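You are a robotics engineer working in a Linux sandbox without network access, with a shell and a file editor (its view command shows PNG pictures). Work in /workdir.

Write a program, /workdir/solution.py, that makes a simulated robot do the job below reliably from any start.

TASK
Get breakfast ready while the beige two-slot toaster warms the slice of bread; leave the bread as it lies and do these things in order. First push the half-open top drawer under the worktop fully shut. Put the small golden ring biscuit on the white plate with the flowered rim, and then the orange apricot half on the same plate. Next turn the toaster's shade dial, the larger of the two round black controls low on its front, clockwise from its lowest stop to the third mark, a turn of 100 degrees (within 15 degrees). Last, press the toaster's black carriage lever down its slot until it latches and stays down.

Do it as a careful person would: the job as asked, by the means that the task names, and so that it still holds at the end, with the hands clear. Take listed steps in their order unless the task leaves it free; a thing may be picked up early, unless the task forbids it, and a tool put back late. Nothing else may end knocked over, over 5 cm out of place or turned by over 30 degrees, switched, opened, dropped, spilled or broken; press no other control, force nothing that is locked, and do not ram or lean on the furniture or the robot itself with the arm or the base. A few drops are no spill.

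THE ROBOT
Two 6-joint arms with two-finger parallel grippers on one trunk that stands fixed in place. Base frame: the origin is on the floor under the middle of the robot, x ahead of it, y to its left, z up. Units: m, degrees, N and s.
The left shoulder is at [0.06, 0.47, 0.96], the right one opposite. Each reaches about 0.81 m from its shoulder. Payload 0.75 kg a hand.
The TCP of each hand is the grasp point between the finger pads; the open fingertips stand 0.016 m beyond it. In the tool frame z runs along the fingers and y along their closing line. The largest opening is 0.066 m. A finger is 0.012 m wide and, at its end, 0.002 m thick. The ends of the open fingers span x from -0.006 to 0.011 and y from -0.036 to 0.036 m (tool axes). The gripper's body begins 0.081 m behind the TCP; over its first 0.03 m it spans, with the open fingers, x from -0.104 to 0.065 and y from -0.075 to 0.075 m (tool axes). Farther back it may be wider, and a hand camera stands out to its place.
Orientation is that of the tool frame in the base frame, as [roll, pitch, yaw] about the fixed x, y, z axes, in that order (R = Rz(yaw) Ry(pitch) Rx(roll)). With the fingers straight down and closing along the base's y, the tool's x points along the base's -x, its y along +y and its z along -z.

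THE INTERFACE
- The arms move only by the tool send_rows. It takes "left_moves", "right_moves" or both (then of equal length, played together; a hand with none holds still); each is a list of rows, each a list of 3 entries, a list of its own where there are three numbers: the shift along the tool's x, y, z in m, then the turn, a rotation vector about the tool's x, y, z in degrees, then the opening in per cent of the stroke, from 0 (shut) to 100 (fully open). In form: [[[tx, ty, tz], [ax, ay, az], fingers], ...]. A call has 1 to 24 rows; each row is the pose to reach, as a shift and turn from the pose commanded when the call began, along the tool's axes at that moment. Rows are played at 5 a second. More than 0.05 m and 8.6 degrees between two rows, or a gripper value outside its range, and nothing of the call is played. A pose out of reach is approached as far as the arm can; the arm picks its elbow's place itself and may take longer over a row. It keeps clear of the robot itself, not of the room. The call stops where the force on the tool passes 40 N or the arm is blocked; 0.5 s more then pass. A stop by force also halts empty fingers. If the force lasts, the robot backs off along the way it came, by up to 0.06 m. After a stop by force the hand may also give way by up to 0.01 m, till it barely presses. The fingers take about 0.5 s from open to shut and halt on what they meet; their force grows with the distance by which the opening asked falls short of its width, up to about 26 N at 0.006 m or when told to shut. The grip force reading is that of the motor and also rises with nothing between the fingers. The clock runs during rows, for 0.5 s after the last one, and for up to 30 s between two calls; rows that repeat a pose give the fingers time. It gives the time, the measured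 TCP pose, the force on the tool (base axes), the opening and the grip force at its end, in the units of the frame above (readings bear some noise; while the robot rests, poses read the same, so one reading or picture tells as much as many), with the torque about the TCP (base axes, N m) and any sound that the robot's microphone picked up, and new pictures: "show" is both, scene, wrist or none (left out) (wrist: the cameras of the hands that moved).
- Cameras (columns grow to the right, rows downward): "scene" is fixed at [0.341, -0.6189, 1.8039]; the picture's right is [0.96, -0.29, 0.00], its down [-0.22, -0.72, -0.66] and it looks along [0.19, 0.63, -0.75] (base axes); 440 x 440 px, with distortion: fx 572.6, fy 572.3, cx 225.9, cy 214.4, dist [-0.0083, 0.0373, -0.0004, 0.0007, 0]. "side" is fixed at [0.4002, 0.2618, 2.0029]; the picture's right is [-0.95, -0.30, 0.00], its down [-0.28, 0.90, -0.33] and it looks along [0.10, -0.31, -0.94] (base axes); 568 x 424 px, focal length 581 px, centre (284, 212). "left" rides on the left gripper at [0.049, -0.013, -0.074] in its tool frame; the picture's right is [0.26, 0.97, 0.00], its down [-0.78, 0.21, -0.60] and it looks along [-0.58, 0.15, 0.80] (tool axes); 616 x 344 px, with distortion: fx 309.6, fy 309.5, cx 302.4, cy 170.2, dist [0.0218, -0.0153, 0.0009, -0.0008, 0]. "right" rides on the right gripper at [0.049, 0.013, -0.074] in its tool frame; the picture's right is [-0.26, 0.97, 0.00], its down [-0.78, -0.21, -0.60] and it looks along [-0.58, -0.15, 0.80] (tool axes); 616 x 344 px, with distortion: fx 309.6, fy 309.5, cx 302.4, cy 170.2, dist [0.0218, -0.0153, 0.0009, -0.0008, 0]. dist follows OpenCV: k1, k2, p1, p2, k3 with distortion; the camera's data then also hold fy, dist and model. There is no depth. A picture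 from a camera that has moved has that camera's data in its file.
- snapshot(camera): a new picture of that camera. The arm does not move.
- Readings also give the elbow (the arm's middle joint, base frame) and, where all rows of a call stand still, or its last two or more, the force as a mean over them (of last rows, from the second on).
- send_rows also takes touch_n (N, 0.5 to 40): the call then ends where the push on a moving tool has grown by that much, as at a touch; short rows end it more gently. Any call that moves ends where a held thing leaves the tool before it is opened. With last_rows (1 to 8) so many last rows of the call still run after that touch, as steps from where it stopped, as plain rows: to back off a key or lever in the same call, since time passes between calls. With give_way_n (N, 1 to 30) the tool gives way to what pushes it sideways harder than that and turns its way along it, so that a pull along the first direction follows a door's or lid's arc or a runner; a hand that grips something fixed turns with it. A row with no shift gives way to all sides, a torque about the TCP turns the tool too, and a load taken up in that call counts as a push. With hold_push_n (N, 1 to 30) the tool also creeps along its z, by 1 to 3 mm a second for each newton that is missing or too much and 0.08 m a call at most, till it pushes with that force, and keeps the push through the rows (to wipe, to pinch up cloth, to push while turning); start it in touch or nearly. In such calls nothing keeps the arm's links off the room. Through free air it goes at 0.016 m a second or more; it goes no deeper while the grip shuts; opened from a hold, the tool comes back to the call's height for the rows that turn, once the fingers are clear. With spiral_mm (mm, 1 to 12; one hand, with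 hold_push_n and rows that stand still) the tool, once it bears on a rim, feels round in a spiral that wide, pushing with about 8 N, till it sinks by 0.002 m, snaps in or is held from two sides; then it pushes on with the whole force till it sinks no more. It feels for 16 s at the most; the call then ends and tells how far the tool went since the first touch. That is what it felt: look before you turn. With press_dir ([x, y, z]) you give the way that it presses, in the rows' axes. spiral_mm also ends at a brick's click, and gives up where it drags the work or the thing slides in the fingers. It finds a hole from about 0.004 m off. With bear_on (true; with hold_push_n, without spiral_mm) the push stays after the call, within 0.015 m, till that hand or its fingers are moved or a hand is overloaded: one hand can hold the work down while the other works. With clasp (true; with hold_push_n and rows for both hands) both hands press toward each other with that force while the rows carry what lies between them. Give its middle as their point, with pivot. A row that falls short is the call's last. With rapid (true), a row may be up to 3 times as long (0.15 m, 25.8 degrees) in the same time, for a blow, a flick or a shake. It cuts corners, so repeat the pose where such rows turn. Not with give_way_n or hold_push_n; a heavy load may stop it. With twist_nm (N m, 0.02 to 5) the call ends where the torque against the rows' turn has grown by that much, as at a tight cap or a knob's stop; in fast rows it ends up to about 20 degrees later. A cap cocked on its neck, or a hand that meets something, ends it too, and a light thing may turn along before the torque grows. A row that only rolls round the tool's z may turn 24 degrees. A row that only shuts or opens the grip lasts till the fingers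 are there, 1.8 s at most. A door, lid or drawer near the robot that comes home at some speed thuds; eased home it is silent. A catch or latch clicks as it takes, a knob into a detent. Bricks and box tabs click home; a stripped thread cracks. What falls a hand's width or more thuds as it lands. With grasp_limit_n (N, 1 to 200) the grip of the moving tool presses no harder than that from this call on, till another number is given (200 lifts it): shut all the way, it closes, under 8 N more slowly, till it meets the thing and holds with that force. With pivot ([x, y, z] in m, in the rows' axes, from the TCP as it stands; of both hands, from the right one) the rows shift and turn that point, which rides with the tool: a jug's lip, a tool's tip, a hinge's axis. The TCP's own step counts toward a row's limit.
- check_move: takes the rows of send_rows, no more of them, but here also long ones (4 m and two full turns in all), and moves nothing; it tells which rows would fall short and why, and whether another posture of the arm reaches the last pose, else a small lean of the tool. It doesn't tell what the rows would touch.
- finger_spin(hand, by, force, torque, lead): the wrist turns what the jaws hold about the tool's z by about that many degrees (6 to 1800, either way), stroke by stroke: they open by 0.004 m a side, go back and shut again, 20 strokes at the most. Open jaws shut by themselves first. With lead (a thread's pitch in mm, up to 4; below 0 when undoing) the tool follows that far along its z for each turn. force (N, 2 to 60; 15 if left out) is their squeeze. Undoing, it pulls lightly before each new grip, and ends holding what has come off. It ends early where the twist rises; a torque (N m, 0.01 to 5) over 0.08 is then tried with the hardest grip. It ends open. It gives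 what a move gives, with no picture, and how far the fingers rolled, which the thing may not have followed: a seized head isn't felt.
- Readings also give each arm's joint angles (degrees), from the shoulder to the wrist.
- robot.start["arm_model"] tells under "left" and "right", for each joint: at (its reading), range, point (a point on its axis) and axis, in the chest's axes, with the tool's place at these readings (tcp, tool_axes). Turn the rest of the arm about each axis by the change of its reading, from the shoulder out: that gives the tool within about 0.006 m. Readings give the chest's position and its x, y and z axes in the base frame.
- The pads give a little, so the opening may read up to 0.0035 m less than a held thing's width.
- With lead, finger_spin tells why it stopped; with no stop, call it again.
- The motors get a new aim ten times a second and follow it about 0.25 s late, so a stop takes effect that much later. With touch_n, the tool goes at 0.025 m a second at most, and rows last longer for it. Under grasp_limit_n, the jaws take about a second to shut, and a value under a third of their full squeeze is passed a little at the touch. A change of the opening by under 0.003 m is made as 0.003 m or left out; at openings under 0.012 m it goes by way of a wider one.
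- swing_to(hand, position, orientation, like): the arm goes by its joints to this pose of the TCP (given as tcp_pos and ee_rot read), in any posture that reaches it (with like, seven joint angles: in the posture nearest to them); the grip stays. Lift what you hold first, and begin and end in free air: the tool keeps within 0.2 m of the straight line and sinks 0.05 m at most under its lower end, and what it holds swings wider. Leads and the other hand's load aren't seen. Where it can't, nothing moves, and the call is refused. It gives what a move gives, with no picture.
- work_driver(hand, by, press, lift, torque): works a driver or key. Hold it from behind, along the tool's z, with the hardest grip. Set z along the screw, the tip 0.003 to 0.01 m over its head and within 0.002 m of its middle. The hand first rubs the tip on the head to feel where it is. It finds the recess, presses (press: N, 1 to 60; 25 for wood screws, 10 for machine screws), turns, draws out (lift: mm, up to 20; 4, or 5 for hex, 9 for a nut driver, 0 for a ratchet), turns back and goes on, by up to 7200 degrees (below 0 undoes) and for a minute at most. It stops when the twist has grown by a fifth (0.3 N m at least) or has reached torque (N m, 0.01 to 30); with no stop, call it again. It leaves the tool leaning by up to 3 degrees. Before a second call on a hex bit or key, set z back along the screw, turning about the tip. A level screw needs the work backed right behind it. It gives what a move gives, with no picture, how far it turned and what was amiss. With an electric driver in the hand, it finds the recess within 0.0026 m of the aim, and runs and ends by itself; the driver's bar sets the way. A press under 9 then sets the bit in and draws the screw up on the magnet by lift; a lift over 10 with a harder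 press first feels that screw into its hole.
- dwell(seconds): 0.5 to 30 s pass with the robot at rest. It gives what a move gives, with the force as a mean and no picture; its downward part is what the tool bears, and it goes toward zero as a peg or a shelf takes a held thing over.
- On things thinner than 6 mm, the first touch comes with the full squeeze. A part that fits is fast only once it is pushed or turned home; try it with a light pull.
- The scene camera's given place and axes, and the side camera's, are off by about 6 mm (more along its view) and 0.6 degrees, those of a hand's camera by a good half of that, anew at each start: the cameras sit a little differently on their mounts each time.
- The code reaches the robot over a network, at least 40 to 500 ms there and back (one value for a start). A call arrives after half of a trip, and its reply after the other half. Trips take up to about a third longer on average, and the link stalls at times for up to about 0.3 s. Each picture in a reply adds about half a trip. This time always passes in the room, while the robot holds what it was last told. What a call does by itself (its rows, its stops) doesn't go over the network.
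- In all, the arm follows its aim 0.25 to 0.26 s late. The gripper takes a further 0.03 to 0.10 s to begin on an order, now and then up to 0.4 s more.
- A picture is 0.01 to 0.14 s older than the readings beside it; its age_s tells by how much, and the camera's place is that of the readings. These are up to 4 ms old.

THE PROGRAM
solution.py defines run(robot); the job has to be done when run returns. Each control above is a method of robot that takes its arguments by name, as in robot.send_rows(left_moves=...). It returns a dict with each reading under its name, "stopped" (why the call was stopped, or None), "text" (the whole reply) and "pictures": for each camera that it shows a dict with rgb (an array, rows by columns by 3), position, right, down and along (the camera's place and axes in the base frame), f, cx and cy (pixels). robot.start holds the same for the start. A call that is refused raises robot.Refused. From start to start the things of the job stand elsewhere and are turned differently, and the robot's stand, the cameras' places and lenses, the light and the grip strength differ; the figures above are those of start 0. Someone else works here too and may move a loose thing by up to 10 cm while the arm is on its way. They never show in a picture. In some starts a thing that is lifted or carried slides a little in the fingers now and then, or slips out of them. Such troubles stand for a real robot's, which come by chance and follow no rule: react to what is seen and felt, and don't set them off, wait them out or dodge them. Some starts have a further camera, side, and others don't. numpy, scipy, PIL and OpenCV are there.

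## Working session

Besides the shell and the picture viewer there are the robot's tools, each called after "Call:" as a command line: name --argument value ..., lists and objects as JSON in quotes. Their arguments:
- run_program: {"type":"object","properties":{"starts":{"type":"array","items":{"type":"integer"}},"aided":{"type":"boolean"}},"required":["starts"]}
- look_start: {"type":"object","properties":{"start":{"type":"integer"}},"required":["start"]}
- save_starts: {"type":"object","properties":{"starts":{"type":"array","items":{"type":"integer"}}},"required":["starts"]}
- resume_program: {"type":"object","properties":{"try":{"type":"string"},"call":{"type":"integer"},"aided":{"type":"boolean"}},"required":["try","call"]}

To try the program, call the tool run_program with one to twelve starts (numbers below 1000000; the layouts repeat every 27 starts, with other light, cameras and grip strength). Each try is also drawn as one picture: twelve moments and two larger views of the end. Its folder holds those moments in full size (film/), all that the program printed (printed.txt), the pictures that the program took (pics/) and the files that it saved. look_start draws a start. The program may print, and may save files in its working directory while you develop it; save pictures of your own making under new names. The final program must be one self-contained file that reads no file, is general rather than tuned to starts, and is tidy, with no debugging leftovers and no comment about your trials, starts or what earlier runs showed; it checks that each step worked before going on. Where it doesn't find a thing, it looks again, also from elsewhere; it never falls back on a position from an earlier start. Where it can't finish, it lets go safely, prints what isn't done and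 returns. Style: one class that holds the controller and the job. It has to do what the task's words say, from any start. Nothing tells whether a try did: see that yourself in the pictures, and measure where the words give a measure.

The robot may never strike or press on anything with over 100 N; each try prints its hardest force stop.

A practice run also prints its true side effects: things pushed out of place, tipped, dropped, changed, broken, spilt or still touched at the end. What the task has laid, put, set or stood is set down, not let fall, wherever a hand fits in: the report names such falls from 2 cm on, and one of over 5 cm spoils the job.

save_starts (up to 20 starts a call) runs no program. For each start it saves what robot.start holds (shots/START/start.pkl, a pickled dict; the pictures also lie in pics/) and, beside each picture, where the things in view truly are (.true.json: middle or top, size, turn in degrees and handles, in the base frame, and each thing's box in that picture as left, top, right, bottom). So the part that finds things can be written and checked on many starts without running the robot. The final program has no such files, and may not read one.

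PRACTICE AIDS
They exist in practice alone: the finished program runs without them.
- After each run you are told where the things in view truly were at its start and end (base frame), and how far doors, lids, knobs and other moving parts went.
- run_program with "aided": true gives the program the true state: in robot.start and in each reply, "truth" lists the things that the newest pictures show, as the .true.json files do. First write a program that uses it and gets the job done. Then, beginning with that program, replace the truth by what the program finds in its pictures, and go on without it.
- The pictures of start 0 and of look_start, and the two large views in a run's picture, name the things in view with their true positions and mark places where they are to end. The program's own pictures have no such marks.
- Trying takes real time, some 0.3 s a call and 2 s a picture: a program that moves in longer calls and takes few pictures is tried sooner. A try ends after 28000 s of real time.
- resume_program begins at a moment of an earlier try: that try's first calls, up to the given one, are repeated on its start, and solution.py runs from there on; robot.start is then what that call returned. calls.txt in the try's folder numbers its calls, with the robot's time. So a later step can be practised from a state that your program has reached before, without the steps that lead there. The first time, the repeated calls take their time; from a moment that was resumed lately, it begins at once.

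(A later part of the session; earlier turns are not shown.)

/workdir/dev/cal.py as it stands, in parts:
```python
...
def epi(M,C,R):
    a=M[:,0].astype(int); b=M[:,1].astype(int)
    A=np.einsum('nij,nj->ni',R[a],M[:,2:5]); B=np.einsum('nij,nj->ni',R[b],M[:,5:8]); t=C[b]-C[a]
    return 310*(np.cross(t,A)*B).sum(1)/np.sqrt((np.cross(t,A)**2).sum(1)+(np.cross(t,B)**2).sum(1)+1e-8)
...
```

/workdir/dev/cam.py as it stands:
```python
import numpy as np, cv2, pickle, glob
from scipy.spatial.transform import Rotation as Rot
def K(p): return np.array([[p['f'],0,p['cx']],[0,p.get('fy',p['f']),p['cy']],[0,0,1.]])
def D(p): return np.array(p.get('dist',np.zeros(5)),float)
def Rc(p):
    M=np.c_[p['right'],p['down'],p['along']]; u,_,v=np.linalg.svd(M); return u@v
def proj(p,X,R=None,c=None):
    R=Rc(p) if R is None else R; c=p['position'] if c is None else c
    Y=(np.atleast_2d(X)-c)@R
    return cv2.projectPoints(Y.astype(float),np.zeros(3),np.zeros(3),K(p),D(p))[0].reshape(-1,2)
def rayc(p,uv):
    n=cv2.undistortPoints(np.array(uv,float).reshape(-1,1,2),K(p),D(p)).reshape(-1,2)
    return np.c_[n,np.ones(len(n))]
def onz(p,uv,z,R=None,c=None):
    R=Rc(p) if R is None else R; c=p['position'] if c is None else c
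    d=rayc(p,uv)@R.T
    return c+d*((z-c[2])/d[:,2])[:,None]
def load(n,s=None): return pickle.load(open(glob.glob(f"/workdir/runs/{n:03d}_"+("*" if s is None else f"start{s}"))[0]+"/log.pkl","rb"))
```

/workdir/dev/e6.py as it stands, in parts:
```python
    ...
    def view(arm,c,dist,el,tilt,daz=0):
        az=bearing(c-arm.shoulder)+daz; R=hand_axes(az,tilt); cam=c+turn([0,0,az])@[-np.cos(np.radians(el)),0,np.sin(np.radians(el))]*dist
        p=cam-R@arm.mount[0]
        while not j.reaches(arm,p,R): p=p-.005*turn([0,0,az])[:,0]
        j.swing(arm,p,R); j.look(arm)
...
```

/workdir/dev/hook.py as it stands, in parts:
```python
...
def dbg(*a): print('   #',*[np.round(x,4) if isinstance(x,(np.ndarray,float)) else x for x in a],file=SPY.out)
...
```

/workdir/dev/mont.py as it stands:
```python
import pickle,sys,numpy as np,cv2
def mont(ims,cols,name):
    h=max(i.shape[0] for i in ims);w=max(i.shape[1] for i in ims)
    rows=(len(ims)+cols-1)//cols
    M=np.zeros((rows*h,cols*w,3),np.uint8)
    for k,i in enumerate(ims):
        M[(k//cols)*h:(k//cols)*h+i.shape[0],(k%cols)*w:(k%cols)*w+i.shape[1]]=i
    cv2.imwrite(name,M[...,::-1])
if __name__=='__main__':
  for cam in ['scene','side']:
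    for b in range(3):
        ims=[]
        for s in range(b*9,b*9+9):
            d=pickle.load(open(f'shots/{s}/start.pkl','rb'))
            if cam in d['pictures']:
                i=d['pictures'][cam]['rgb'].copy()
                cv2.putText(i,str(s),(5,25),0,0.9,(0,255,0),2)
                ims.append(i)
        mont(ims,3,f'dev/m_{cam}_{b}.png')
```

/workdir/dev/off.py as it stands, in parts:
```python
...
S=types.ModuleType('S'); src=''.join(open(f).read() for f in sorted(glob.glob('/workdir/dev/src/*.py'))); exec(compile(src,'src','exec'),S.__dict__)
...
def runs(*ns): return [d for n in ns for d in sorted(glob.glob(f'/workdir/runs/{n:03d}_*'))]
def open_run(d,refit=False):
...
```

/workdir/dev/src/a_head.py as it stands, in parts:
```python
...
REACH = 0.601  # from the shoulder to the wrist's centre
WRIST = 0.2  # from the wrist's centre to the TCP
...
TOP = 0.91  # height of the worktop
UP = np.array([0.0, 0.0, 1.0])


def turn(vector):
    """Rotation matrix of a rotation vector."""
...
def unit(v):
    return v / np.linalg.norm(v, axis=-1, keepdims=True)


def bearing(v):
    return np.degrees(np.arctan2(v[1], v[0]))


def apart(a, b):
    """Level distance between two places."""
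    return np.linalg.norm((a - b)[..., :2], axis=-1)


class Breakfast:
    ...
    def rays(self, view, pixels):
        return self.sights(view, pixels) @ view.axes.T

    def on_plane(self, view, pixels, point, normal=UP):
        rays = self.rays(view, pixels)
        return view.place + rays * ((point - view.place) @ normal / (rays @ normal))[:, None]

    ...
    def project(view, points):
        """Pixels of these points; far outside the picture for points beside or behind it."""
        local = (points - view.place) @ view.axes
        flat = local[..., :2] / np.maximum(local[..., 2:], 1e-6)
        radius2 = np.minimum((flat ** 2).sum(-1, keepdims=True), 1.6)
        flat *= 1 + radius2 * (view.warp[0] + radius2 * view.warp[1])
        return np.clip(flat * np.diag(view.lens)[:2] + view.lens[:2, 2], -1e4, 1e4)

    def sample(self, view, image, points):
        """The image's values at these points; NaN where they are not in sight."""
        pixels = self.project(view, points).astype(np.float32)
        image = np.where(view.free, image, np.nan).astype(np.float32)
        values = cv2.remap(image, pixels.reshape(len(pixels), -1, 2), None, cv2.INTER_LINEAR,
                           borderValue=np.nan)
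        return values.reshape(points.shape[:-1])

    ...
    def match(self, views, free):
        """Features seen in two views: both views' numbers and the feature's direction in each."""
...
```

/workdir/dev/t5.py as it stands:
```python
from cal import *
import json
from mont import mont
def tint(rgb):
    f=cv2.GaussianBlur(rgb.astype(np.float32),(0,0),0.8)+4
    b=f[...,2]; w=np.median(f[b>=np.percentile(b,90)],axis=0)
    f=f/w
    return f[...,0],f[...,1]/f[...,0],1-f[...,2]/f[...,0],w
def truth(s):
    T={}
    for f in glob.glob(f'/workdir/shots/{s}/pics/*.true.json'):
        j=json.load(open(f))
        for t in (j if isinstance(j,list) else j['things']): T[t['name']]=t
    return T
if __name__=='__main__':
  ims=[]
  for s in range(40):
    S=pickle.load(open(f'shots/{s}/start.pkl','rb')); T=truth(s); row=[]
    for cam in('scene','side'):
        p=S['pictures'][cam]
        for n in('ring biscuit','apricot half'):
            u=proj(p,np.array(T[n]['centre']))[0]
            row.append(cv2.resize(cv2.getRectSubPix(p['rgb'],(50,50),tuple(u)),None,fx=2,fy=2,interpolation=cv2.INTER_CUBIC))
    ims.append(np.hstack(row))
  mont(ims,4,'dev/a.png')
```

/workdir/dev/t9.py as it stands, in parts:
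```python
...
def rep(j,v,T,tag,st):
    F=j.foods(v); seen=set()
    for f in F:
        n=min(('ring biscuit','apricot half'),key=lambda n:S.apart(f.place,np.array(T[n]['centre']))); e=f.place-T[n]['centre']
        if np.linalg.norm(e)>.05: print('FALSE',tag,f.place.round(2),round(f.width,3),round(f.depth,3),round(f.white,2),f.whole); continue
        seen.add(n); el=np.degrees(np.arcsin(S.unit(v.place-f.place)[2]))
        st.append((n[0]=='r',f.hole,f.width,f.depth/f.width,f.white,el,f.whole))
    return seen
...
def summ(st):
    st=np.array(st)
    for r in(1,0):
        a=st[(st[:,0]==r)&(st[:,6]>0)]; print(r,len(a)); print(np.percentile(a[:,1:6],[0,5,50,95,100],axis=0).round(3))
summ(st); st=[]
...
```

```bash
cd /workdir; cat > dev/src/b_find.py <<'EOF'

    # ---- Finding things in a view

    def foods(self, view, level=TOP):
        """The bite-sized golden things that lie on something white and are wholly in sight."""
        golden = np.where((view.green > 0.42) & (view.red > 0.2) & view.free, view.yellow, 0)
        peak = cv2.dilate(cv2.blur(golden, (2, 2)), np.ones((15, 15)))
        mask = ((golden > 0.7 * peak) & (peak > 0.5)).astype(np.uint8)
        mask = cv2.morphologyEx(mask, cv2.MORPH_CLOSE, np.ones((3, 3)))
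        in_sight = cv2.erode(view.free.astype(np.uint8), np.ones((3, 3)), borderValue=0) > 0
        found = []
        for outline in cv2.findContours(mask, cv2.RETR_EXTERNAL, cv2.CHAIN_APPROX_NONE)[0]:
            hull = cv2.convexHull(outline)
            if cv2.contourArea(hull) < 40 or self.rays(view, hull)[:, 2].max() > -0.1:
                continue
            body = cv2.fillConvexPoly(np.zeros_like(mask), hull, 1)
            place = self.on_plane(view, np.argwhere(body).mean(axis=0)[::-1], (level + 0.007) * UP)[0]
            sight = unit(place - view.place)
            across = unit(np.cross(sight, UP))
            rim = self.on_plane(view, hull, place, sight)
            width, depth = np.ptp(rim @ across), np.ptp(rim @ np.cross(across, sight))
            if not (0.026 < width < 0.056 and 0.3 < depth / width < 1.6 and in_sight[body > 0].all()):
                continue
            around = (cv2.dilate(body, np.ones((11, 11))) > cv2.dilate(body, np.ones((7, 7)))) & view.free
            white = ((view.yellow < 0.4) & (view.red > 0.25))[around].sum() / max(around.sum(), 1)
            flesh = (body & mask) > 0
            green=np.median(view.green[flesh]); red=np.median(view.red[flesh]); yel=np.median(view.yellow[flesh])
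            if white < 0.6:
                continue
            inside, colour = cv2.distanceTransform(body, cv2.DIST_L2, 3), view.yellow * view.red
            hole = np.percentile(colour[inside > 0.6 * inside.max()], 20) / np.median(colour[flesh])
            found.append(Record(place=place, ring=hole < 0.6, hole=hole, width=width, depth=depth, white=white,green=green,red=red,yel=yel,fill=flesh.sum()/body.sum()))
        return found
EOF
sed -i 's/,f.whole); continue/,round(f.green,2),round(f.red,2),round(f.yel,2),round(f.fill,2)); continue/; s/el,f.whole))/el,1,f.green,f.red,f.yel,f.fill))/; s/a\[:,1:6\]/a[:,[1,2,3,4,5,7,8,9,10]]/' dev/t9.py; python3 dev/t9.py
```

```text
FALSE (1, 'side') [0.66 0.33 0.92] 0.031 0.016 0.94 0.52 0.75 0.53 0.73
FALSE (2, 'side') [ 0.87 -0.15  0.92] 0.031 0.033 0.79 0.77 0.42 0.44 0.94
miss 3 scene {'apricot half'}
FALSE (4, 'side') [0.65 0.37 0.92] 0.031 0.019 0.94 0.53 0.72 0.53 0.68
FALSE (4, 'side') [ 1.06 -0.34  0.92] 0.038 0.017 0.92 0.77 0.53 0.46 0.57
FALSE (6, 'scene') [0.64 0.38 0.92] 0.035 0.044 0.88 0.49 0.7 0.55 0.59
FALSE (6, 'side') [0.67 0.37 0.92] 0.029 0.021 0.98 0.55 0.74 0.5 0.69
FALSE (7, 'scene') [1.07 0.79 0.92] 0.039 0.035 1.0 0.61 0.34 0.47 0.86
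FALSE (7, 'scene') [0.7  1.11 0.92] 0.053 0.027 0.62 0.66 0.75 0.49 0.43
FALSE (8, 'scene') [0.65 0.4  0.92] 0.028 0.04 0.84 0.47 0.8 0.58 0.86
FALSE (9, 'scene') [1.07 0.78 0.92] 0.038 0.028 1.0 0.62 0.34 0.47 0.89
FALSE (11, 'side') [0.62 0.52 0.92] 0.035 0.034 0.96 0.45 0.85 0.59 0.85
FALSE (13, 'scene') [1.06 0.75 0.92] 0.048 0.037 0.99 0.6 0.34 0.48 0.83
FALSE (13, 'side') [0.64 0.49 0.92] 0.035 0.032 0.9 0.48 0.83 0.57 0.75
FALSE (13, 'side') [0.69 0.61 0.92] 0.029 0.038 1.0 0.46 0.78 0.6 0.68
FALSE (14, 'scene') [0.65 0.39 0.92] 0.05 0.034 0.89 0.53 0.74 0.52 0.58
FALSE (16, 'side') [ 1.06 -0.33  0.92] 0.041 0.014 0.86 0.77 0.56 0.43 0.53
FALSE (17, 'scene') [ 0.89 -1.15  0.92] 0.05 0.033 1.0 0.66 0.63 0.53 0.89
FALSE (20, 'scene') [0.63 0.45 0.92] 0.055 0.077 0.84 0.48 0.8 0.57 0.81
FALSE (21, 'scene') [0.68 0.37 0.92] 0.028 0.017 0.95 0.56 0.77 0.48 0.74
FALSE (23, 'scene') [0.93 0.75 0.92] 0.026 0.02 0.75 0.46 0.61 0.7 0.91
FALSE (24, 'side') [0.65 0.37 0.92] 0.031 0.018 0.95 0.55 0.73 0.52 0.8
FALSE (25, 'scene') [0.64 0.43 0.92] 0.027 0.04 0.78 0.45 0.78 0.6 0.87
miss 25 scene {'apricot half'}
FALSE (26, 'scene') [0.66 0.4  0.92] 0.028 0.015 0.99 0.54 0.77 0.52 0.57
FALSE (27, 'scene') [0.92 0.72 0.92] 0.027 0.02 0.79 0.46 0.63 0.69 0.97
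FALSE (27, 'side') [ 1.05 -0.32  0.92] 0.036 0.013 1.0 0.8 0.58 0.41 0.73
FALSE (28, 'scene') [1.06 0.76 0.92] 0.047 0.039 1.0 0.63 0.4 0.46 0.84
FALSE (28, 'side') [0.64 0.33 0.92] 0.03 0.021 1.0 0.54 0.74 0.5 0.78
FALSE (29, 'scene') [0.66 0.39 0.92] 0.047 0.046 0.87 0.56 0.73 0.49 0.45
FALSE (30, 'scene') [ 1.1  -0.11  0.92] 0.032 0.04 0.93 0.71 0.54 0.57 0.75
FALSE (30, 'scene') [0.69 0.43 0.92] 0.036 0.049 0.9 0.53 0.67 0.53 0.61
FALSE (30, 'side') [0.65 0.38 0.92] 0.029 0.019 0.99 0.57 0.75 0.48 0.72
FALSE (31, 'side') [0.65 0.37 0.92] 0.03 0.018 0.95 0.49 0.69 0.55 0.67
FALSE (32, 'scene') [0.65 0.38 0.92] 0.031 0.017 0.96 0.53 0.74 0.51 0.69
FALSE (33, 'scene') [0.65 0.42 0.92] 0.038 0.048 0.9 0.52 0.69 0.54 0.66
FALSE (34, 'side') [0.64 0.46 0.92] 0.055 0.084 0.93 0.44 0.81 0.62 0.84
FALSE (36, 'side') [0.66 0.37 0.92] 0.031 0.019 1.0 0.53 0.73 0.52 0.77
FALSE (37, 'scene') [1.06 0.77 0.92] 0.032 0.022 0.99 0.62 0.37 0.46 0.93
FALSE (39, 'scene') [0.67 0.38 0.92] 0.027 0.018 0.96 0.54 0.78 0.51 0.71
1 78
[[ 0.131  0.03   0.535  1.    29.225  0.727  0.677  0.523  0.557]
 [ 0.15   0.032  0.684  1.    39.054  0.738  0.744  0.544  0.597]
 [ 0.222  0.037  0.888  1.    60.997  0.78   0.902  0.588  0.7  ]
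 [ 0.537  0.039  1.003  1.    79.515  0.807  0.945  0.632  0.817]
 [ 0.927  0.04   1.046  1.    82.7    0.822  0.96   0.643  0.887]]
0 80
[[ 0.888  0.027  0.628  1.    36.712  0.732  0.994  0.673  0.824]
 [ 0.957  0.029  0.677  1.    40.214  0.737  1.011  0.692  0.877]
 [ 1.049  0.032  0.914  1.    62.931  0.755  1.042  0.747  0.956]
 [ 1.092  0.035  1.13   1.    79.286  0.783  1.067  0.775  0.985]
 [ 1.123  0.037  1.174  1.    85.955  0.803  1.078  0.788  0.987]]
FALSE ('start13', 'left', 32) [0.67 0.37 0.92] 0.031 0.019 0.95 0.51 0.8 0.55 0.56
FALSE ('start13', 'left', 34) [0.67 0.37 0.92] 0.048 0.026 0.73 0.5 0.76 0.55 0.3
FALSE ('start13', 'left', 48) [0.66 0.37 0.92] 0.032 0.02 0.96 0.49 0.79 0.57 0.54
FALSE ('start13', 'right', 11) [ 0.73 -1.1   0.92] 0.027 0.021 1.0 0.78 0.89 0.37 0.85
FALSE ('start10', 'left', 32) [0.66 0.39 0.92] 0.031 0.017 0.94 0.55 0.79 0.49 0.53
FALSE ('start10', 'left', 34) [0.67 0.39 0.92] 0.045 0.023 0.74 0.51 0.77 0.53 0.32
FALSE ('start10', 'left', 48) [0.67 0.39 0.92] 0.031 0.018 0.95 0.52 0.79 0.53 0.52
FALSE ('start11', 'left', 32) [0.67 0.38 0.92] 0.031 0.017 0.96 0.57 0.82 0.47 0.51
FALSE ('start11', 'left', 34) [0.68 0.37 0.92] 0.027 0.014 0.96 0.56 0.8 0.48 0.69
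FALSE ('start11', 'left', 36) [0.64 0.63 0.92] 0.055 0.017 0.62 0.53 0.95 0.51 0.15
FALSE ('start11', 'left', 40) [0.66 0.67 0.92] 0.039 0.023 0.71 0.52 0.91 0.51 0.21
FALSE ('start11', 'left', 46) [0.67 0.38 0.92] 0.032 0.023 0.99 0.5 0.77 0.55 0.35
FALSE ('start11', 'left', 48) [0.67 0.38 0.92] 0.032 0.018 0.98 0.57 0.8 0.48 0.53
FALSE ('start11', 'left', 48) [0.63 0.61 0.92] 0.04 0.017 0.75 0.56 0.65 0.49 0.22
FALSE ('start14', 'left', 34) [0.67 0.35 0.92] 0.027 0.017 0.97 0.48 0.72 0.56 0.51
FALSE ('start14', 'left', 42) [0.66 0.38 0.92] 0.028 0.036 0.91 0.54 0.67 0.52 0.31
FALSE ('start14', 'left', 44) [0.65 0.38 0.92] 0.032 0.036 0.92 0.57 0.5 0.5 0.33
FALSE ('start17', 'left', 32) [0.65 0.38 0.92] 0.051 0.019 0.74 0.53 0.79 0.51 0.34
FALSE ('start17', 'left', 40) [0.67 0.31 0.92] 0.033 0.013 1.0 0.77 0.88 0.64 0.78
FALSE ('start17', 'left', 48) [0.65 0.37 0.92] 0.031 0.019 0.97 0.49 0.78 0.56 0.51
FALSE ('start20', 'left', 32) [0.69 0.55 0.92] 0.031 0.011 0.73 0.52 0.91 0.53 0.33
FALSE ('start20', 'left', 32) [0.67 0.39 0.92] 0.032 0.018 0.95 0.5 0.82 0.55 0.55
FALSE ('start20', 'left', 34) [0.66 0.54 0.92] 0.039 0.041 0.73 0.56 0.73 0.53 0.22
FALSE ('start20', 'left', 36) [0.68 0.62 0.92] 0.047 0.018 0.63 0.52 0.81 0.55 0.16
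FALSE ('start20', 'left', 44) [0.68 0.42 0.92] 0.026 0.013 0.79 0.57 0.75 0.48 0.49
FALSE ('start20', 'left', 48) [0.67 0.4  0.92] 0.051 0.023 0.71 0.51 0.79 0.55 0.34
FALSE ('_start8', 'left', 32) [0.66 0.36 0.92] 0.03 0.032 0.7 0.54 0.69 0.51 0.18
FALSE ('_start8', 'left', 34) [0.68 0.32 0.92] 0.049 0.021 0.78 0.51 0.76 0.53 0.39
FALSE ('_start8', 'left', 40) [0.67 0.63 0.92] 0.046 0.022 0.74 0.5 0.94 0.55 0.19
FALSE ('_start8', 'left', 42) [0.65 0.34 0.92] 0.027 0.016 0.93 0.47 0.7 0.58 0.75
FALSE ('_start8', 'left', 44) [0.66 0.35 0.92] 0.039 0.037 0.88 0.52 0.56 0.55 0.35
FALSE ('_start8', 'left', 48) [0.67 0.33 0.92] 0.033 0.019 0.95 0.53 0.8 0.53 0.55
FALSE ('_start8', 'right', 3) [1.28 0.41 0.92] 0.046 0.045 0.91 0.82 0.34 0.43 0.62
FALSE ('_start8', 'right', 3) [ 0.5  -0.43  0.92] 0.031 0.012 0.61 0.74 0.35 0.58 0.73
1 66
[[ 0.146  0.029  0.31   0.69  13.473  0.652  0.605  0.549  0.422]
 [ 0.162  0.032  0.412  0.947 15.844  0.682  0.759  0.563  0.597]
 [ 0.427  0.037  0.636  1.    32.145  0.779  0.89   0.627  0.771]
 [ 0.94   0.041  0.778  1.    45.092  0.821  0.961  0.702  0.87 ]
 [ 0.962  0.054  0.811  1.    47.231  0.839  0.982  0.717  0.932]]
0 44
[[ 0.647  0.029  0.528  0.674 14.583  0.58   0.753  0.707  0.752]
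 [ 0.841  0.032  0.549  0.733 17.871  0.583  0.813  0.727  0.909]
 [ 0.972  0.037  0.705  1.    32.139  0.699  0.942  0.809  0.974]
 [ 1.039  0.042  0.912  1.    44.91   0.753  1.043  0.84   0.982]
 [ 1.058  0.045  0.941  1.    48.414  0.776  1.071  0.844  0.985]]
[[ 0.47  0.95  0.94  0.94  0.66  0.87  0.73  0.72  0.7   0.8   0.85  0.89  0.84  0.9   0.69  0.46  0.48  0.57  0.93  0.86  0.67  0.69  0.96  0.57  0.62  0.73  0.59  0.79  0.79  0.81]
 [31.93 23.57 21.36 13.47 27.31 21.08 26.1  25.06 23.03 17.01 24.67 22.6  19.64 14.02 27.43 29.88 28.29 26.24 18.49 23.3  27.52 25.88 22.91 24.43 20.33 14.23 27.89 23.84 22.01 15.45]]
```

```bash
cd /workdir; cat > dev/t10.py <<'EOF'
from off import *
from mont import mont
ims=[]
for d in runs(9,10)[:5]:
    j,V,T,L=open_run(d)
    for v in V['right'][12:15]:
      for c,n in (('toaster lever',90),('toaster browning dial',90)):
        if v is V['right'][14] and c=='toaster lever': continue
        u=j.project(v,np.array(T[c]['handles']))[0]
        p=cv2.getRectSubPix(v.raw,(n,n),tuple(u))[::-1,::-1]
        ims.append(cv2.resize(np.ascontiguousarray(p),(270,270),interpolation=cv2.INTER_CUBIC))
mont(ims,5,'dev/a.png')
EOF
python3 dev/t10.py
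```

```text
(no output)
```

View /workdir/dev/a.png

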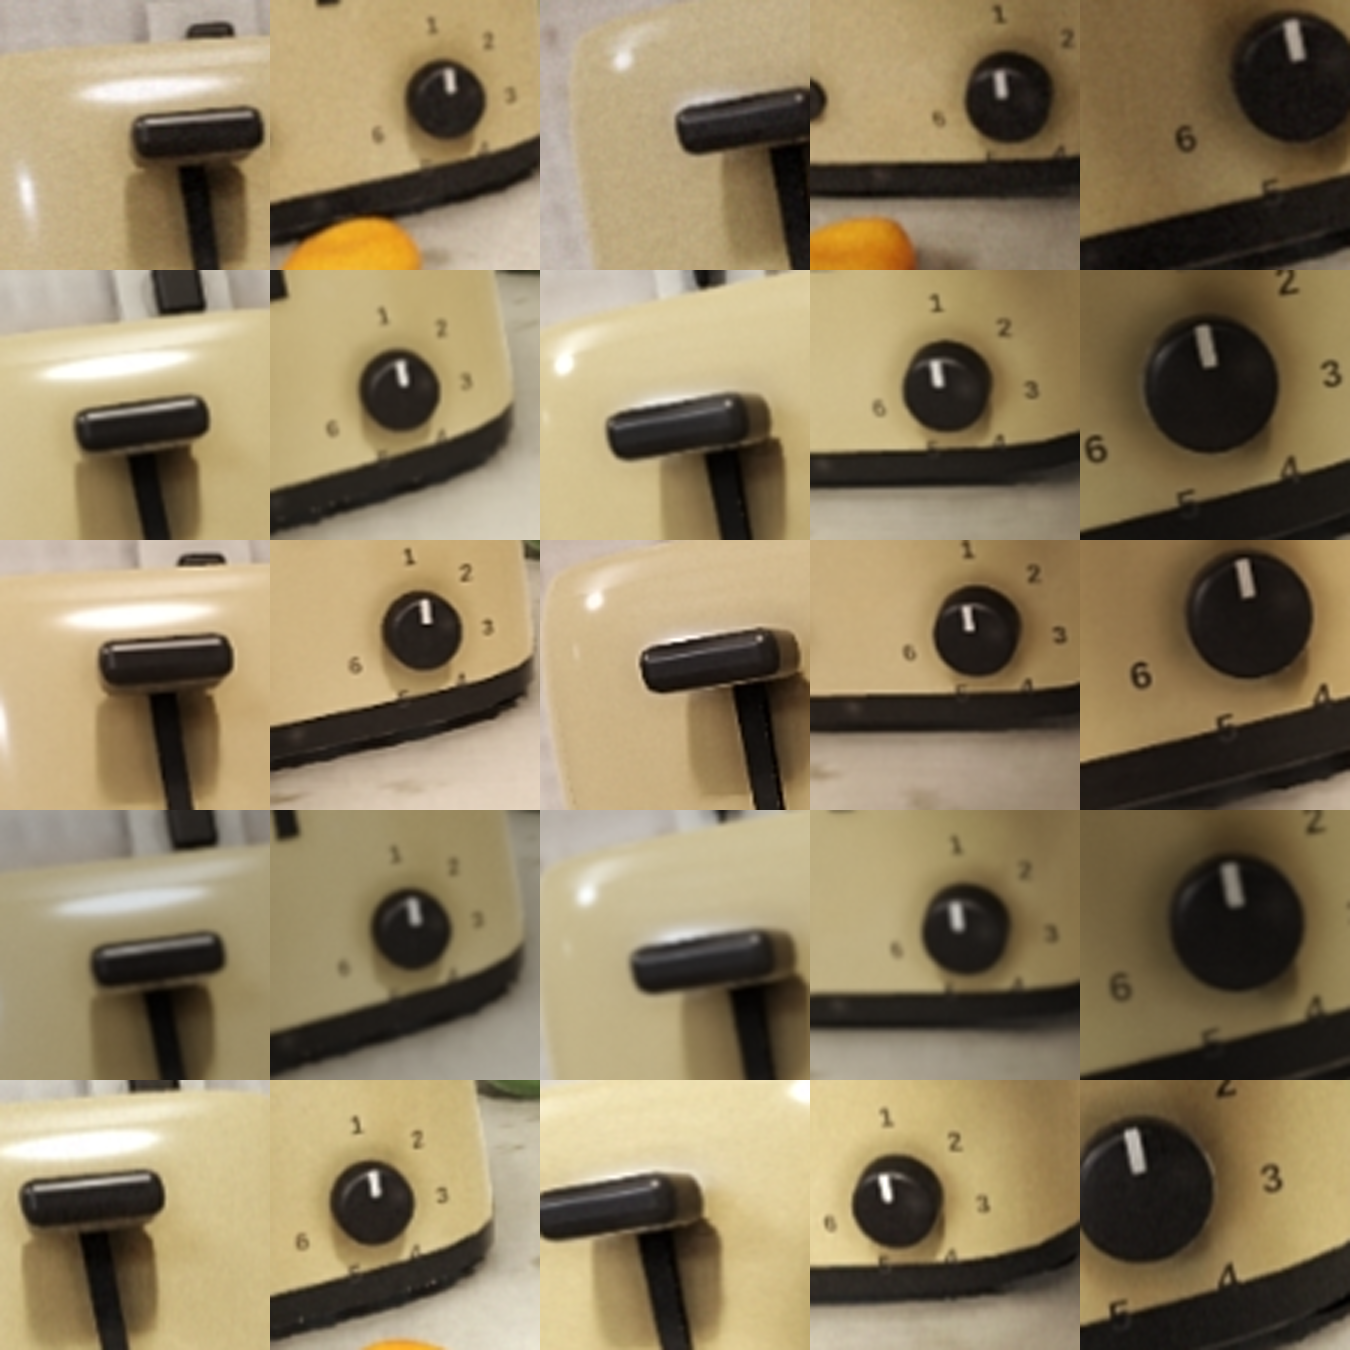

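```bash
cd /workdir; python3 - <<'EOF'
p='/workdir/dev/src/a_head.py'; s=open(p).read()
s=s.replace("""UP = np.array([0.0, 0.0, 1.0])
""","""UP = np.array([0.0, 0.0, 1.0])
PLATE_RADIUS, PLATE_RIM, PLATE_FLOOR = 0.10, 0.021, 0.005
DIAL_WIDTH, DIAL_LENGTH, BUTTON_LENGTH, PADDLE_LENGTH = 0.022, 0.012, 0.006, 0.026
""")
open(p,'w').write(s)
EOF
cat > dev/src/b_find.py <<'EOF'

    # ---- Finding things in views

    def foods(self, view, level=TOP):
        """The bite-sized golden things that lie on something white and are wholly in sight."""
        golden = (1 - view.green < 0.68 * view.yellow) & (view.red > 0.2) & view.free
        golden = np.where(golden, view.yellow, 0)
        peak = cv2.dilate(cv2.blur(golden, (2, 2)), np.ones((15, 15)))
        mask = ((golden > 0.66 * peak) & (peak > 0.48)).astype(np.uint8)
        mask = cv2.morphologyEx(mask, cv2.MORPH_CLOSE, np.ones((3, 3)))
        in_sight = cv2.erode(view.free.astype(np.uint8), np.ones((3, 3)), borderValue=0) > 0
        found = []
        for outline in cv2.findContours(mask, cv2.RETR_EXTERNAL, cv2.CHAIN_APPROX_NONE)[0]:
            hull = cv2.convexHull(outline)
            if cv2.contourArea(hull) < 40 or self.rays(view, hull)[:, 2].max() > -0.1:
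                continue
            body = cv2.fillConvexPoly(np.zeros_like(mask), hull, 1)
            place = self.on_plane(view, np.argwhere(body).mean(axis=0)[::-1], (level + 0.007) * UP)[0]
            sight = unit(place - view.place)
            across = unit(np.cross(sight, UP))
            rim = self.on_plane(view, hull, place, sight)
            width, depth = np.ptp(rim @ across), np.ptp(rim @ np.cross(across, sight))
            flesh = (body & mask) > 0
            yellow = np.median(view.yellow[flesh])
            if not (0.026 < width < 0.056 and 0.3 < depth / width < 1.5 and in_sight[body > 0].all()
                    and yellow > 0.48 and np.median(view.red[flesh]) > 0.45
                    and flesh.sum() > 0.45 * body.sum()
                    and self.surround(view, body, (view.yellow < 0.42) & (view.red > 0.25)) > 0.6
                    and min(apart(place, arm.shoulder) for arm in self.arms) < REACH + WRIST):
                continue
            inside, colour = cv2.distanceTransform(body, cv2.DIST_L2, 3), view.yellow * view.red
            core = np.percentile(colour[inside > 0.6 * inside.max()], 20) / np.median(colour[flesh])
            found.append(Record(place=place, ring=core < 0.62 or yellow < 0.65,core=core,yellow=yellow))
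        return found

    @staticmethod
    def surround(view, body, wanted):
        """The share of wanted pixels round a shape."""
        band = (cv2.dilate(body, np.ones((11, 11))) > cv2.dilate(body, np.ones((7, 7)))) & view.free
        return wanted[band].sum() / max(band.sum(), 1)

    def plate_in(self, view, near, radius):
        """The middle of the plate's rim, which is whiter than the worktop, or None."""
        angles = np.linspace(0, 2 * np.pi, 60, endpoint=False)
        circle = np.c_[np.cos(angles), np.sin(angles), 0 * angles]
        tint = np.where(view.red > 0.3, view.yellow, np.maximum(view.yellow, 0.15))
        best = np.r_[near[:2], TOP + PLATE_RIM]
        for span, step, margin in ((radius, 0.006, 0.007), (0.008, 0.001, 0.003)):
            shifts = np.arange(-span, span + 1e-6, step)
            middles = best + np.stack(np.meshgrid(shifts, shifts, [0]), axis=-1).reshape(-1, 1, 3)
            inner, outer = (self.sample(view, tint, middles + (PLATE_RADIUS + d) * circle)
                            for d in (-margin, margin))
            steps = np.where(inner < 0.1, np.clip((outer - inner) / 0.06, -1, 1), -0.3)
            seen = np.isfinite(inner + outer)
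            scores = np.where(seen, steps, 0).sum(axis=1) / np.maximum(seen.sum(axis=1), 40)
            best = middles[scores.argmax(), 0]
            if span == radius: self.dbg=scores.max(), scores[apart(middles[:,0],best)>.04].max() if radius>.05 else 0, seen[scores.argmax()].mean()
        return best

    @staticmethod
    def black_parts(view):
        """What is much darker than the surface round it."""
        surface = cv2.morphologyEx(view.red, cv2.MORPH_CLOSE, np.ones((75, 75)))
        return (view.red < 0.42 * surface).astype(np.uint8)

    def on_beige(self, view, mask):
        """Hull, middle and area of each convex shape in the mask that has beige round it."""
        beige = (view.yellow > 0.15) & (view.green > 0.78) & (view.green < 1.02) & (view.red > 0.2)
        for outline in cv2.findContours(mask, cv2.RETR_LIST, cv2.CHAIN_APPROX_NONE)[0]:
            hull = cv2.convexHull(outline)
            area = cv2.contourArea(hull)
            if area > 25 and cv2.contourArea(outline) > 0.8 * area:
                body = cv2.fillConvexPoly(np.zeros_like(mask), hull, 1)
                if mask[body > 0].mean() > 0.75 and self.surround(view, body, beige) > 0.65:
                    yield hull, np.argwhere(body).mean(axis=0)[::-1], body.sum()

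    def controls_in(self, view):
        """The toaster's dial, with the smaller button level beside it, or None."""
        knobs = []
        for hull, pixel, area in self.on_beige(view, self.black_parts(view)):
            ray = self.rays(view, pixel)[0]
            rim = np.linalg.norm(self.rays(view, hull) - ray, axis=1)
            if rim.min() > 0.62 * rim.max():
                width = 2 * np.sqrt(area / np.pi * (ray @ view.axes[:, 2]) ** 3) / view.lens[0, 0]
                knobs.append(Record(hull=hull, pixel=pixel, ray=ray, width=width))
        for dial in knobs:
            place = view.place + dial.ray * DIAL_WIDTH / dial.width
            for button in knobs:
                beside = view.place + button.ray * DIAL_WIDTH / dial.width - place
                if (1.4 < dial.width / button.width < 2.6 and 0.03 < np.linalg.norm(beside) < 0.08
                        and abs(beside[2]) < 0.025 and abs(place[2] - TOP - 0.04) < 0.05):
                    return Record(dial=dial, button=button, place=place)
        return None

    @staticmethod
    def crossing(views, rays):
        """The point nearest to all these rays, and by how much the worst of them misses it."""
        places = np.array([view.place for view in views])
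        across = np.eye(3) - np.einsum('ni,nj->nij', rays, rays)
        point = np.linalg.lstsq(across.sum(0), np.einsum('nij,nj->i', across, places), rcond=None)[0]
        return point, np.linalg.norm(np.einsum('nij,nj->ni', across, point - places), axis=1).max()

    def pointer_angle(self, view, knob, toaster):
        """Where the dial's white mark points, clockwise from straight up, or None."""
        body = cv2.erode(cv2.fillConvexPoly(np.zeros(view.red.shape, np.uint8), knob.hull, 1), np.ones((5, 5)))
        black, white = np.median(view.red[body > 0]), view.red[body > 0].max()
        if white < 2 * black:
            return None
        _, labels = cv2.connectedComponents(((view.red > (black + white) / 2) & (body > 0)).astype(np.uint8))
        mark = np.argwhere(labels == labels.flat[(view.red * body).argmax()])[:, ::-1]
        front = self.on_plane(view, knob.pixel, toaster.dial, toaster.inward)[0] - DIAL_LENGTH / 2 * toaster.inward
        spoke = self.on_plane(view, mark, front, toaster.inward).mean(axis=0) - front
        return np.degrees(np.arctan2(spoke @ np.cross(toaster.inward, UP), spoke[2]))

    def paddle_in(self, view, toaster):
        """The middle of the front of the lever's paddle, or None."""
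        front = toaster.dial + (DIAL_LENGTH / 2 - PADDLE_LENGTH) * toaster.inward
        across = np.cross(UP, toaster.inward)
        scale = view.lens[0, 0] / ((front + 0.08 * UP - view.place) @ view.axes[:, 2])
        slot = int(0.0075 * scale) // 2 * 2 + 1
        mask = cv2.morphologyEx(self.black_parts(view), cv2.MORPH_CLOSE, np.ones((3, 3)))
        mask = cv2.morphologyEx(mask, cv2.MORPH_OPEN, cv2.getStructuringElement(cv2.MORPH_ELLIPSE, (slot, slot)))
        for hull, pixel, _ in self.on_beige(view, mask):
            outline = self.on_plane(view, hull, front, toaster.inward)
            place = self.on_plane(view, pixel, front, toaster.inward)[0]
            if (0.024 < np.ptp(outline @ across) < 0.05 and np.ptp(outline[:, 2]) < 0.022
                    and 0.02 < place[2] - front[2] < 0.16 and abs((place - front) @ across) < 0.07):
                return place
        return None

    def lines_below_top(self, views):
        """Brightness that all views agree on, below the worktop, along lines that run left to right.

        Gives the place of the worktop's lower front edge and of the foremost handle (or None).
        """
        xs, ys, zs = np.arange(0.36, 0.72, 0.003), np.arange(-0.7, 0.7, 0.01), np.arange(TOP - 0.19, TOP - 0.005, 0.003)
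        grid = np.stack(np.meshgrid(xs, ys, zs, indexing='ij'), axis=-1)
        bars, edges = [], []
        for view in views:
            light = self.sample(view, view.red * (1 - view.yellow), grid)
            ridge = self.sample(view, cv2.morphologyEx(cv2.dilate(view.red, np.ones((3, 3))), cv2.MORPH_TOPHAT, np.ones((21, 21))), grid)
            bars.append(np.clip(ridge / 0.25, 0, 1) - 0.6)
            edges.append(np.clip((np.roll(light, -1, axis=2) - np.roll(light, 1, axis=2)) / 0.5, -1, 1))
        edge = np.nansum(edges, axis=(0, 2))[:, 1:-1]
        i, k = np.unravel_index(edge.argmax(), edge.shape)
        edge = np.array([xs[i], 0, zs[k + 1]])
        agreed = np.clip(np.nansum(np.where(np.array(bars) < 0, 2, 1) * bars, axis=0), 0, None)
        agreed[:, :, zs > edge[2] - 0.03] = 0
        lengths = agreed.sum(axis=1)
        i, k = np.unravel_index(lengths.argmax(), lengths.shape)
        self.dbg = lengths, agreed[i, :, k]
        return edge, np.array([xs[i], np.average(ys, weights=agreed[i, :, k] > 0.2), zs[k]])
EOF
cat > dev/t11.py <<'EOF'
from off import *
import pickle
out=[]
for d in runs(9,10):
    t0=time.time(); j,V,T,L=open_run(d,True); print(d[-7:],j.right.ok,j.left.ok,j.right.errors.round(1),j.left.errors.round(1),round(time.time()-t0))
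    L[-1][3][1].update({a.name:(a.errors,a.aim) for a in j.arms}); pickle.dump(L,open(d+'/log.pkl','wb'))
EOF
python3 dev/t11.py
cat > dev/t12.py <<'EOF'
from off import *
from mont import mont
ims=[]
def pol(a,p,t):
    p=p-a.shoulder; t=np.array(t)-a.shoulder
    return np.array([(np.hypot(*p[:2])-np.hypot(*t[:2]))*1e3,(S.bearing(p)-S.bearing(t))*np.pi/180*np.hypot(*t[:2])*1e3,(p[2]-t[2])*1e3]).round(1)
for d in runs(9,10):
    j,V,T,L=open_run(d); R=V['right']; Lf=V['left']; print(d[-7:])
    C=[j.controls_in(v) for v in R]; print(' controls',[i for i,c in enumerate(C) if c],[i for i,v in enumerate(Lf) if j.controls_in(v)],[round(np.linalg.norm(c.place-T['toaster browning dial']['centre'])*1e3) for c in C if c])
    ok=[i for i in(12,13,14) if C[i]]
    dial,m=j.crossing([R[i] for i in ok],np.array([C[i].dial.ray for i in ok])); but,m2=j.crossing([R[i] for i in ok],np.array([C[i].button.ray for i in ok]))
    to=S.Record(dial=dial,inward=np.array([1.,0,0])); pd=[j.paddle_in(R[i],to) for i in(12,13)]
    print(' dial',pol(j.right,dial,T['toaster browning dial']['centre']),round(m*1e3,1),'button',((but-dial)*1e3).round(1),'angle',[round(j.pointer_angle(R[i],C[i].dial,to),1) for i in ok],'paddle',[None if p is None else ((p-dial)*1e3).round(1) for p in pd])
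    print(' apricot',[pol(j.right,f.place,T['apricot half']['centre'])[:2] for v in R[10:12] for f in j.foods(v) if not f.ring],'biscuit',[pol(j.left,f.place,T['ring biscuit']['centre'])[:2] for v in Lf[9:12] for f in j.foods(v) if f.ring])
    pc=np.array(T['floral plate']['centre'])
    for a,v in((j.right,R[9]),(j.left,Lf[9])): print(' plate',pol(a,j.plate_in(v,pc+[.02,.03,0],.12),pc)[:2],np.round(j.dbg,2),end='')
    for v in V['fixed']: print(' fx',((j.plate_in(v,np.array([.68,0.05,0]),.3)-pc)[:2]*1e3).round(),np.round(j.dbg,2),end='')
    t0=time.time(); print('\n lines',*[x.round(3) for x in j.lines_below_top(j.right.survey)],round(time.time()-t0,1),j.dbg[0].max().round(1))
    ims.append(cv2.resize(cv2.applyColorMap(np.clip(j.dbg[0].T[::-1]*12,0,255).astype(np.uint8),cv2.COLORMAP_TURBO)[...,::-1],None,fx=3,fy=3,interpolation=0))
mont(ims,4,'dev/a.png')
EOF
python3 dev/t12.py
```

```text
start13 True True [ 0.  -0.2  0.1 -4.  -0.1  2.7  0.2  1.5 -3.3 -0.3 -0.1  0.1] [ 0.   0.1 -0.1  0.3 -0.2 -5.1  1.3  1.   0.5  0.1  0.   0.2] 10
start10 True True [ 0.  -0.2 -0.1 -0.3 -0.7  2.1  1.7  2.5 -0.   0.1  0.2  0.1] [-0.   0.2  0.1 -3.6 -1.1 -3.5  0.3  0.5 -8.7  0.2  0.2 -0.1] 10
start11 True True [ 0.   0.2 -0.4 -1.7 -1.3 -0.2  1.6  1.6 -3.4 -0.2 -0.1 -0.1] [-0.   0.5 -0.2 -1.8 -0.5  0.5 -2.1  3.  -1.4  0.2  0.4  0. ] 9
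start14 True True [-0.   0.7 -0.7 -1.2 -1.2 -1.  -2.8  0.5  2.   0.2 -0.  -0.1] [-0.  -0.1  0.5  1.9  1.6  1.4 -4.1  0.5 -2.2  0.2  0.1 -0.2] 9
start17 True True [  0.    0.    0.1   2.4  -0.3   3.1   6.4   6.6 -11.7  -0.1  -0.2  -0.2] [ 0.   0.5 -0.   0.8  0.6 -0.1 -2.5  2.9  1.5  0.6  0.  -0.1] 12
start20 True True [-0.  -0.5 -0.2 -1.4  0.1  0.1 -0.7  0.2  1.1  0.   0.2 -0.1] [-0.  -0.   0.2 -3.9  0.3  0.5  1.4 -2.1 -0.1  0.1  0.   0. ] 12
_start8 True True [ 0.  -0.1 -0.1  3.4  1.4 -3.4  3.2 -1.4 -4.2  0.3 -0.   0.1] [ 0.  -0.3  0.1 -1.9  1.4  1.2 -1.8  3.6  2.3 -0.2 -0.2 -0.4] 12
start13
 controls [4, 5, 7, 9, 10, 12, 13] [] [21, 20, 21, 48, 26, 16, 27]
 dial [  2.2 -19.7   1.9] 0.0 button [ 3.  60.4  0.6] angle [np.float64(4.8), np.float64(-6.9)] paddle [None, None]
 apricot [array([  3.6, -20. ])] biscuit [array([-3.2, -3.2]), array([-2.8, -2.1]), array([-5.5, -1.9])]
 plate [  5.8 -21.6] [0.89 0.25 0.77] plate [-1.5 -3.3] [0.94 0.22 0.68] fx [ -4. -31.] [0.9  0.38 1.  ] fx [ 6. -1.] [0.97 0.32 1.  ]
 lines [0.567 0.    0.879] [ 0.498 -0.215  0.789] 3.4 25.7
start10
 controls [4, 5, 7, 9, 10, 11, 12, 13] [] [17, 17, 11, 21, 17, 17, 15, 16]
 dial [ 3.6 -3.3  3.1] 0.1 button [ 2.7 60.   0.3] angle [np.float64(3.8), np.float64(-5.5)] paddle [None, None]
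 apricot [array([ 6.4, -3.7]), array([11.2, -3.6])] biscuit [array([-3.4, 15.2]), array([-5.5, 14.9])]
 plate [ 7.2 -5.4] [0.93 0.26 0.78] plate [-3.6 11.9] [0.89 0.25 0.63] fx [-5. -1.] [0.88 0.42 1.  ] fx [-1.  0.] [0.98 0.31 1.  ]
 lines [0.579 0.    0.873] [ 0.492 -0.205  0.792] 3.3 38.4
start11
 controls [4, 5, 7, 9, 12, 13] [] [23, 20, 17, 20, 12, 22]
 dial [  7.3 -10.9   2.7] 0.1 button [ 3.4 60.6  0. ] angle [np.float64(3.2), np.float64(-6.7)] paddle [None, None]
 apricot [array([ 7.7, -8.4]), array([13.3, -8.9])] biscuit [array([-5.2,  3.8]), array([-6.3,  8.3])]
 plate [ 11.1 -13. ] [0.92 0.26 0.78] plate [-6.5  3. ] [0.82 0.24 0.67] fx [-12.  -3.] [0.89 0.35 1.  ] fx [-9.  2.] [0.97 0.34 1.  ]
 lines [0.582 0.    0.873] [ 0.492 -0.21   0.801] 3.4 30.3
start14
 controls [4, 5, 7, 9, 12, 13] [] [3, 2, 11, 9, 5, 8]
 dial [ 7.7 -7.4 -3.7] 0.2 button [ 2.4 60.3  0.3] angle [np.float64(3.4), np.float64(-5.2)] paddle [None, None]
 apricot [array([-2. , -7.6]), array([-3.2, -7.5])] biscuit []
 plate [-1.9 -6.4] [0.87 0.22 0.77] plate [-10.4 -17.4] [0.87 0.18 0.58] fx [-2.  2.] [0.92 0.42 1.  ] fx [5. 5.] [0.99 0.32 1.  ]
 lines [0.582 0.    0.867] [ 0.492 -0.21   0.795] 3.2 27.5
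start17
 controls [5, 7, 9, 10, 11, 12, 13] [] [43, 25, 38, 30, 30, 37, 32]
 dial [ 4.3 14.   0.1] 0.5 button [ 1.5 62.5  0.1] angle [np.float64(2.3), np.float64(-6.0)] paddle [None, None]
 apricot [array([ 0.6, 14.4]), array([ 1.9, 14.8])] biscuit [array([-11.8, -10.3]), array([-11.6,  -3.7])]
 plate [ 3.3 16.3] [0.92 0.35 0.78] plate [-12.3 -12.5] [0.9  0.19 0.63] fx [ 8. -2.] [0.92 0.37 1.  ] fx [-6. -4.] [0.97 0.31 1.  ]
 lines [0.57  0.    0.879] [ 0.48  -0.19   0.804] 3.5 40.0
start20
 controls [4, 5, 7, 12, 13] [] [27, 27, 21, 20, 24]
 dial [ 1.5 -8.1  6.6] 0.1 button [ 3.1 60.1  0.5] angle [np.float64(2.8), np.float64(-4.9)] paddle [None, None]
 apricot [array([ 6.6, -8.4]), array([13.7, -9. ])] biscuit [array([-6.2, 13.8]), array([-7., 15.]), array([-10.4,  14.1])]
 plate [ 12.1 -10.4] [0.85 0.24 0.75] plate [-4.4 13.7] [0.84 0.26 0.67] fx [ -2. -21.] [0.91 0.34 1.  ] fx [13. -4.] [1.   0.37 1.  ]
 lines [0.582 0.    0.873] [ 0.489 -0.195  0.807] 2.3 27.0
_start8
 controls [5, 7, 9, 13] [] [31, 23, 37, 30]
 dial [-71.1  27.7  38.5] 0.0 button [17.8 51.7 -9.3] angle [np.float64(2.2)] paddle [None, None]
 apricot [array([ 1.3, 19.5])] biscuit [array([-5. ,  7.7]), array([-5.8,  7.3])]
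 plate [-1.2 21.2] [0.92 0.35 0.83] plate [-1.   6.6] [0.96 0.24 0.68] fx [ 9. -3.] [0.94 0.36 1.  ] fx [-2. -2.] [0.96 0.34 1.  ]
 lines [0.576 0.    0.87 ] [ 0.48  -0.166  0.798] 3.9 32.8
```

```bash
cd /workdir; cat > dev/t13.py <<'EOF'
from off import *
import cal
for d in runs(9,10)[:4]:
    j,V,T,L=open_run(d)
    for a in j.arms:
        vs=a.survey; f,s,A,B=j.match(vs,a.free)
        C=np.array([v.place for v in vs]); R=np.array([v.axes for v in vs])
        r=cal.epi(np.c_[f,s,A,B],C,R)
        print(d[-7:],a.name,len(r),'med',np.median(abs(r)).round(2),[(int(((f==k)|(s==k)).sum()),round(float(np.median(abs(r[(f==k)|(s==k)]))),1)) for k in range(len(vs)) if ((f==k)|(s==k)).any()])
        print('    creep',[round(float(np.linalg.norm(v.mount[0]-a.mount[0])*1e3),1) for v in vs],'age',[L[v.i][2]['pictures'][a.name]['age_s'] for v in vs])
print(open(runs(10)[0]+'/calls.txt').read()[:900])
EOF
python3 dev/t13.py 2>&1 | cut -c1-260
```

```text
start13 left 2579 med 0.09 [(1279, 0.1), (452, 0.1), (487, 0.1), (1167, 0.1), (360, 0.1), (825, 0.1), (321, 0.1), (100, 0.2), (167, 0.2)]
    creep [0.5, 1.4, 0.8, 0.4, 1.2, 0.7, 0.2, 0.5, 0.6] age [0.039, 0.053, 0.031, 0.025, 0.026, 0.053, 0.041, 0.025, 0.033]
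start13 right 701 med 0.17 [(313, 0.2), (92, 0.2), (173, 0.4), (278, 0.1), (85, 0.2), (232, 0.1), (147, 0.1), (39, 0.2), (43, 0.7)]
    creep [0.0, 0.6, 0.8, 1.0, 1.6, 0.5, 1.5, 1.1, 0.6] age [0.044, 0.041, 0.039, 0.05, 0.044, 0.041, 0.029, 0.05, 0.024]
start10 left 1966 med 0.1 [(1036, 0.1), (390, 0.1), (375, 0.1), (960, 0.1), (193, 0.2), (541, 0.1), (203, 0.2), (81, 0.2), (153, 0.2)]
    creep [0.3, 0.1, 1.3, 0.5, 1.4, 0.6, 0.8, 0.3, 1.8] age [0.091, 0.076, 0.065, 0.095, 0.092, 0.092, 0.076, 0.069, 0.065]
start10 right 1334 med 0.09 [(550, 0.1), (134, 0.1), (195, 0.2), (546, 0.1), (275, 0.1), (533, 0.1), (305, 0.1), (40, 0.3), (90, 0.2)]
    creep [0.1, 0.7, 0.7, 0.7, 1.2, 0.4, 1.1, 0.6, 0.9] age [0.089, 0.081, 0.07, 0.074, 0.081, 0.081, 0.075, 0.085, 0.067]
start11 left 1970 med 0.09 [(1041, 0.1), (227, 0.1), (243, 0.1), (994, 0.1), (264, 0.1), (681, 0.1), (315, 0.1), (40, 0.2), (135, 0.2)]
    creep [0.3, 1.1, 1.0, 0.5, 1.1, 0.3, 0.9, 1.8, 1.0] age [0.04, 0.051, 0.033, 0.048, 0.047, 0.052, 0.047, 0.039, 0.027]
start11 right 1017 med 0.11 [(432, 0.1), (123, 0.1), (196, 0.2), (435, 0.1), (137, 0.1), (372, 0.1), (206, 0.1), (61, 0.2), (72, 0.3)]
    creep [0.0, 0.8, 1.0, 0.7, 1.0, 1.2, 0.4, 1.2, 1.9] age [0.029, 0.028, 0.04, 0.051, 0.023, 0.035, 0.024, 0.039, 0.03]
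start14 left 2756 med 0.14 [(1341, 0.1), (190, 0.3), (238, 0.4), (1114, 0.1), (666, 0.2), (1109, 0.1), (641, 0.1), (67, 0.4), (146, 0.3)]
    creep [0.2, 0.6, 1.2, 0.3, 0.6, 0.4, 0.6, 0.8, 1.5] age [0.101, 0.123, 0.095, 0.101, 0.122, 0.119, 0.123, 0.12, 0.125]
start14 right 697 med 0.15 [(310, 0.1), (100, 0.2), (115, 0.4), (319, 0.1), (98, 0.3), (264, 0.1), (127, 0.2), (31, 0.4), (30, 0.2)]
    creep [0.0, 0.4, 1.8, 0.4, 1.4, 0.4, 0.3, 1.0, 0.6] age [0.113, 0.101, 0.106, 0.123, 0.121, 0.094, 0.111, 0.095, 0.12]
1 0.2 s snapshot
2 2.1 s swing_to
3 2.5 s snapshot
4 4.3 s swing_to
5 4.7 s snapshot
6 7.0 s swing_to
7 7.3 s snapshot
8 8.9 s swing_to
9 9.3 s snapshot
10 11.5 s swing_to
11 11.9 s snapshot
12 13.5 s swing_to
13 13.8 s snapshot
14 16.2 s swing_to
15 16.5 s snapshot
16 18.4 s swing_to
17 18.7 s snapshot
18 23.6 s swing_to
19 25.9 s swing_to
20 26.2 s snapshot
21 28.2 s swing_to
22 28.6 s snapshot
23 30.5 s swing_to
24 30.9 s snapshot
25 33.0 s swing_to
26 33.3 s snapshot
27 35.4 s swing_to
28 35.7 s snapshot
29 37.7 s swing_to
30 38.1 s snapshot
31 40.5 s swing_to
32 40.8 s snapshot
33 42.7 s swing_to
34 43.0 s snapshot
35 44.9 s swing_to
36 45.2 s snapshot
37 47.5 s swing_to
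38 47.9 s snapshot
39 49.5 s swing_to
40 49.9 s snapshot
41 52.1 s swing_to
42 52.5 s snapshot
43 54.1 s swing_to
44 54.5 s snapshot
45 56.9 s swing_to
46 57.2 s snapshot
47 59.1 s swing_to
48 59.4 s snapshot
49 65.
```

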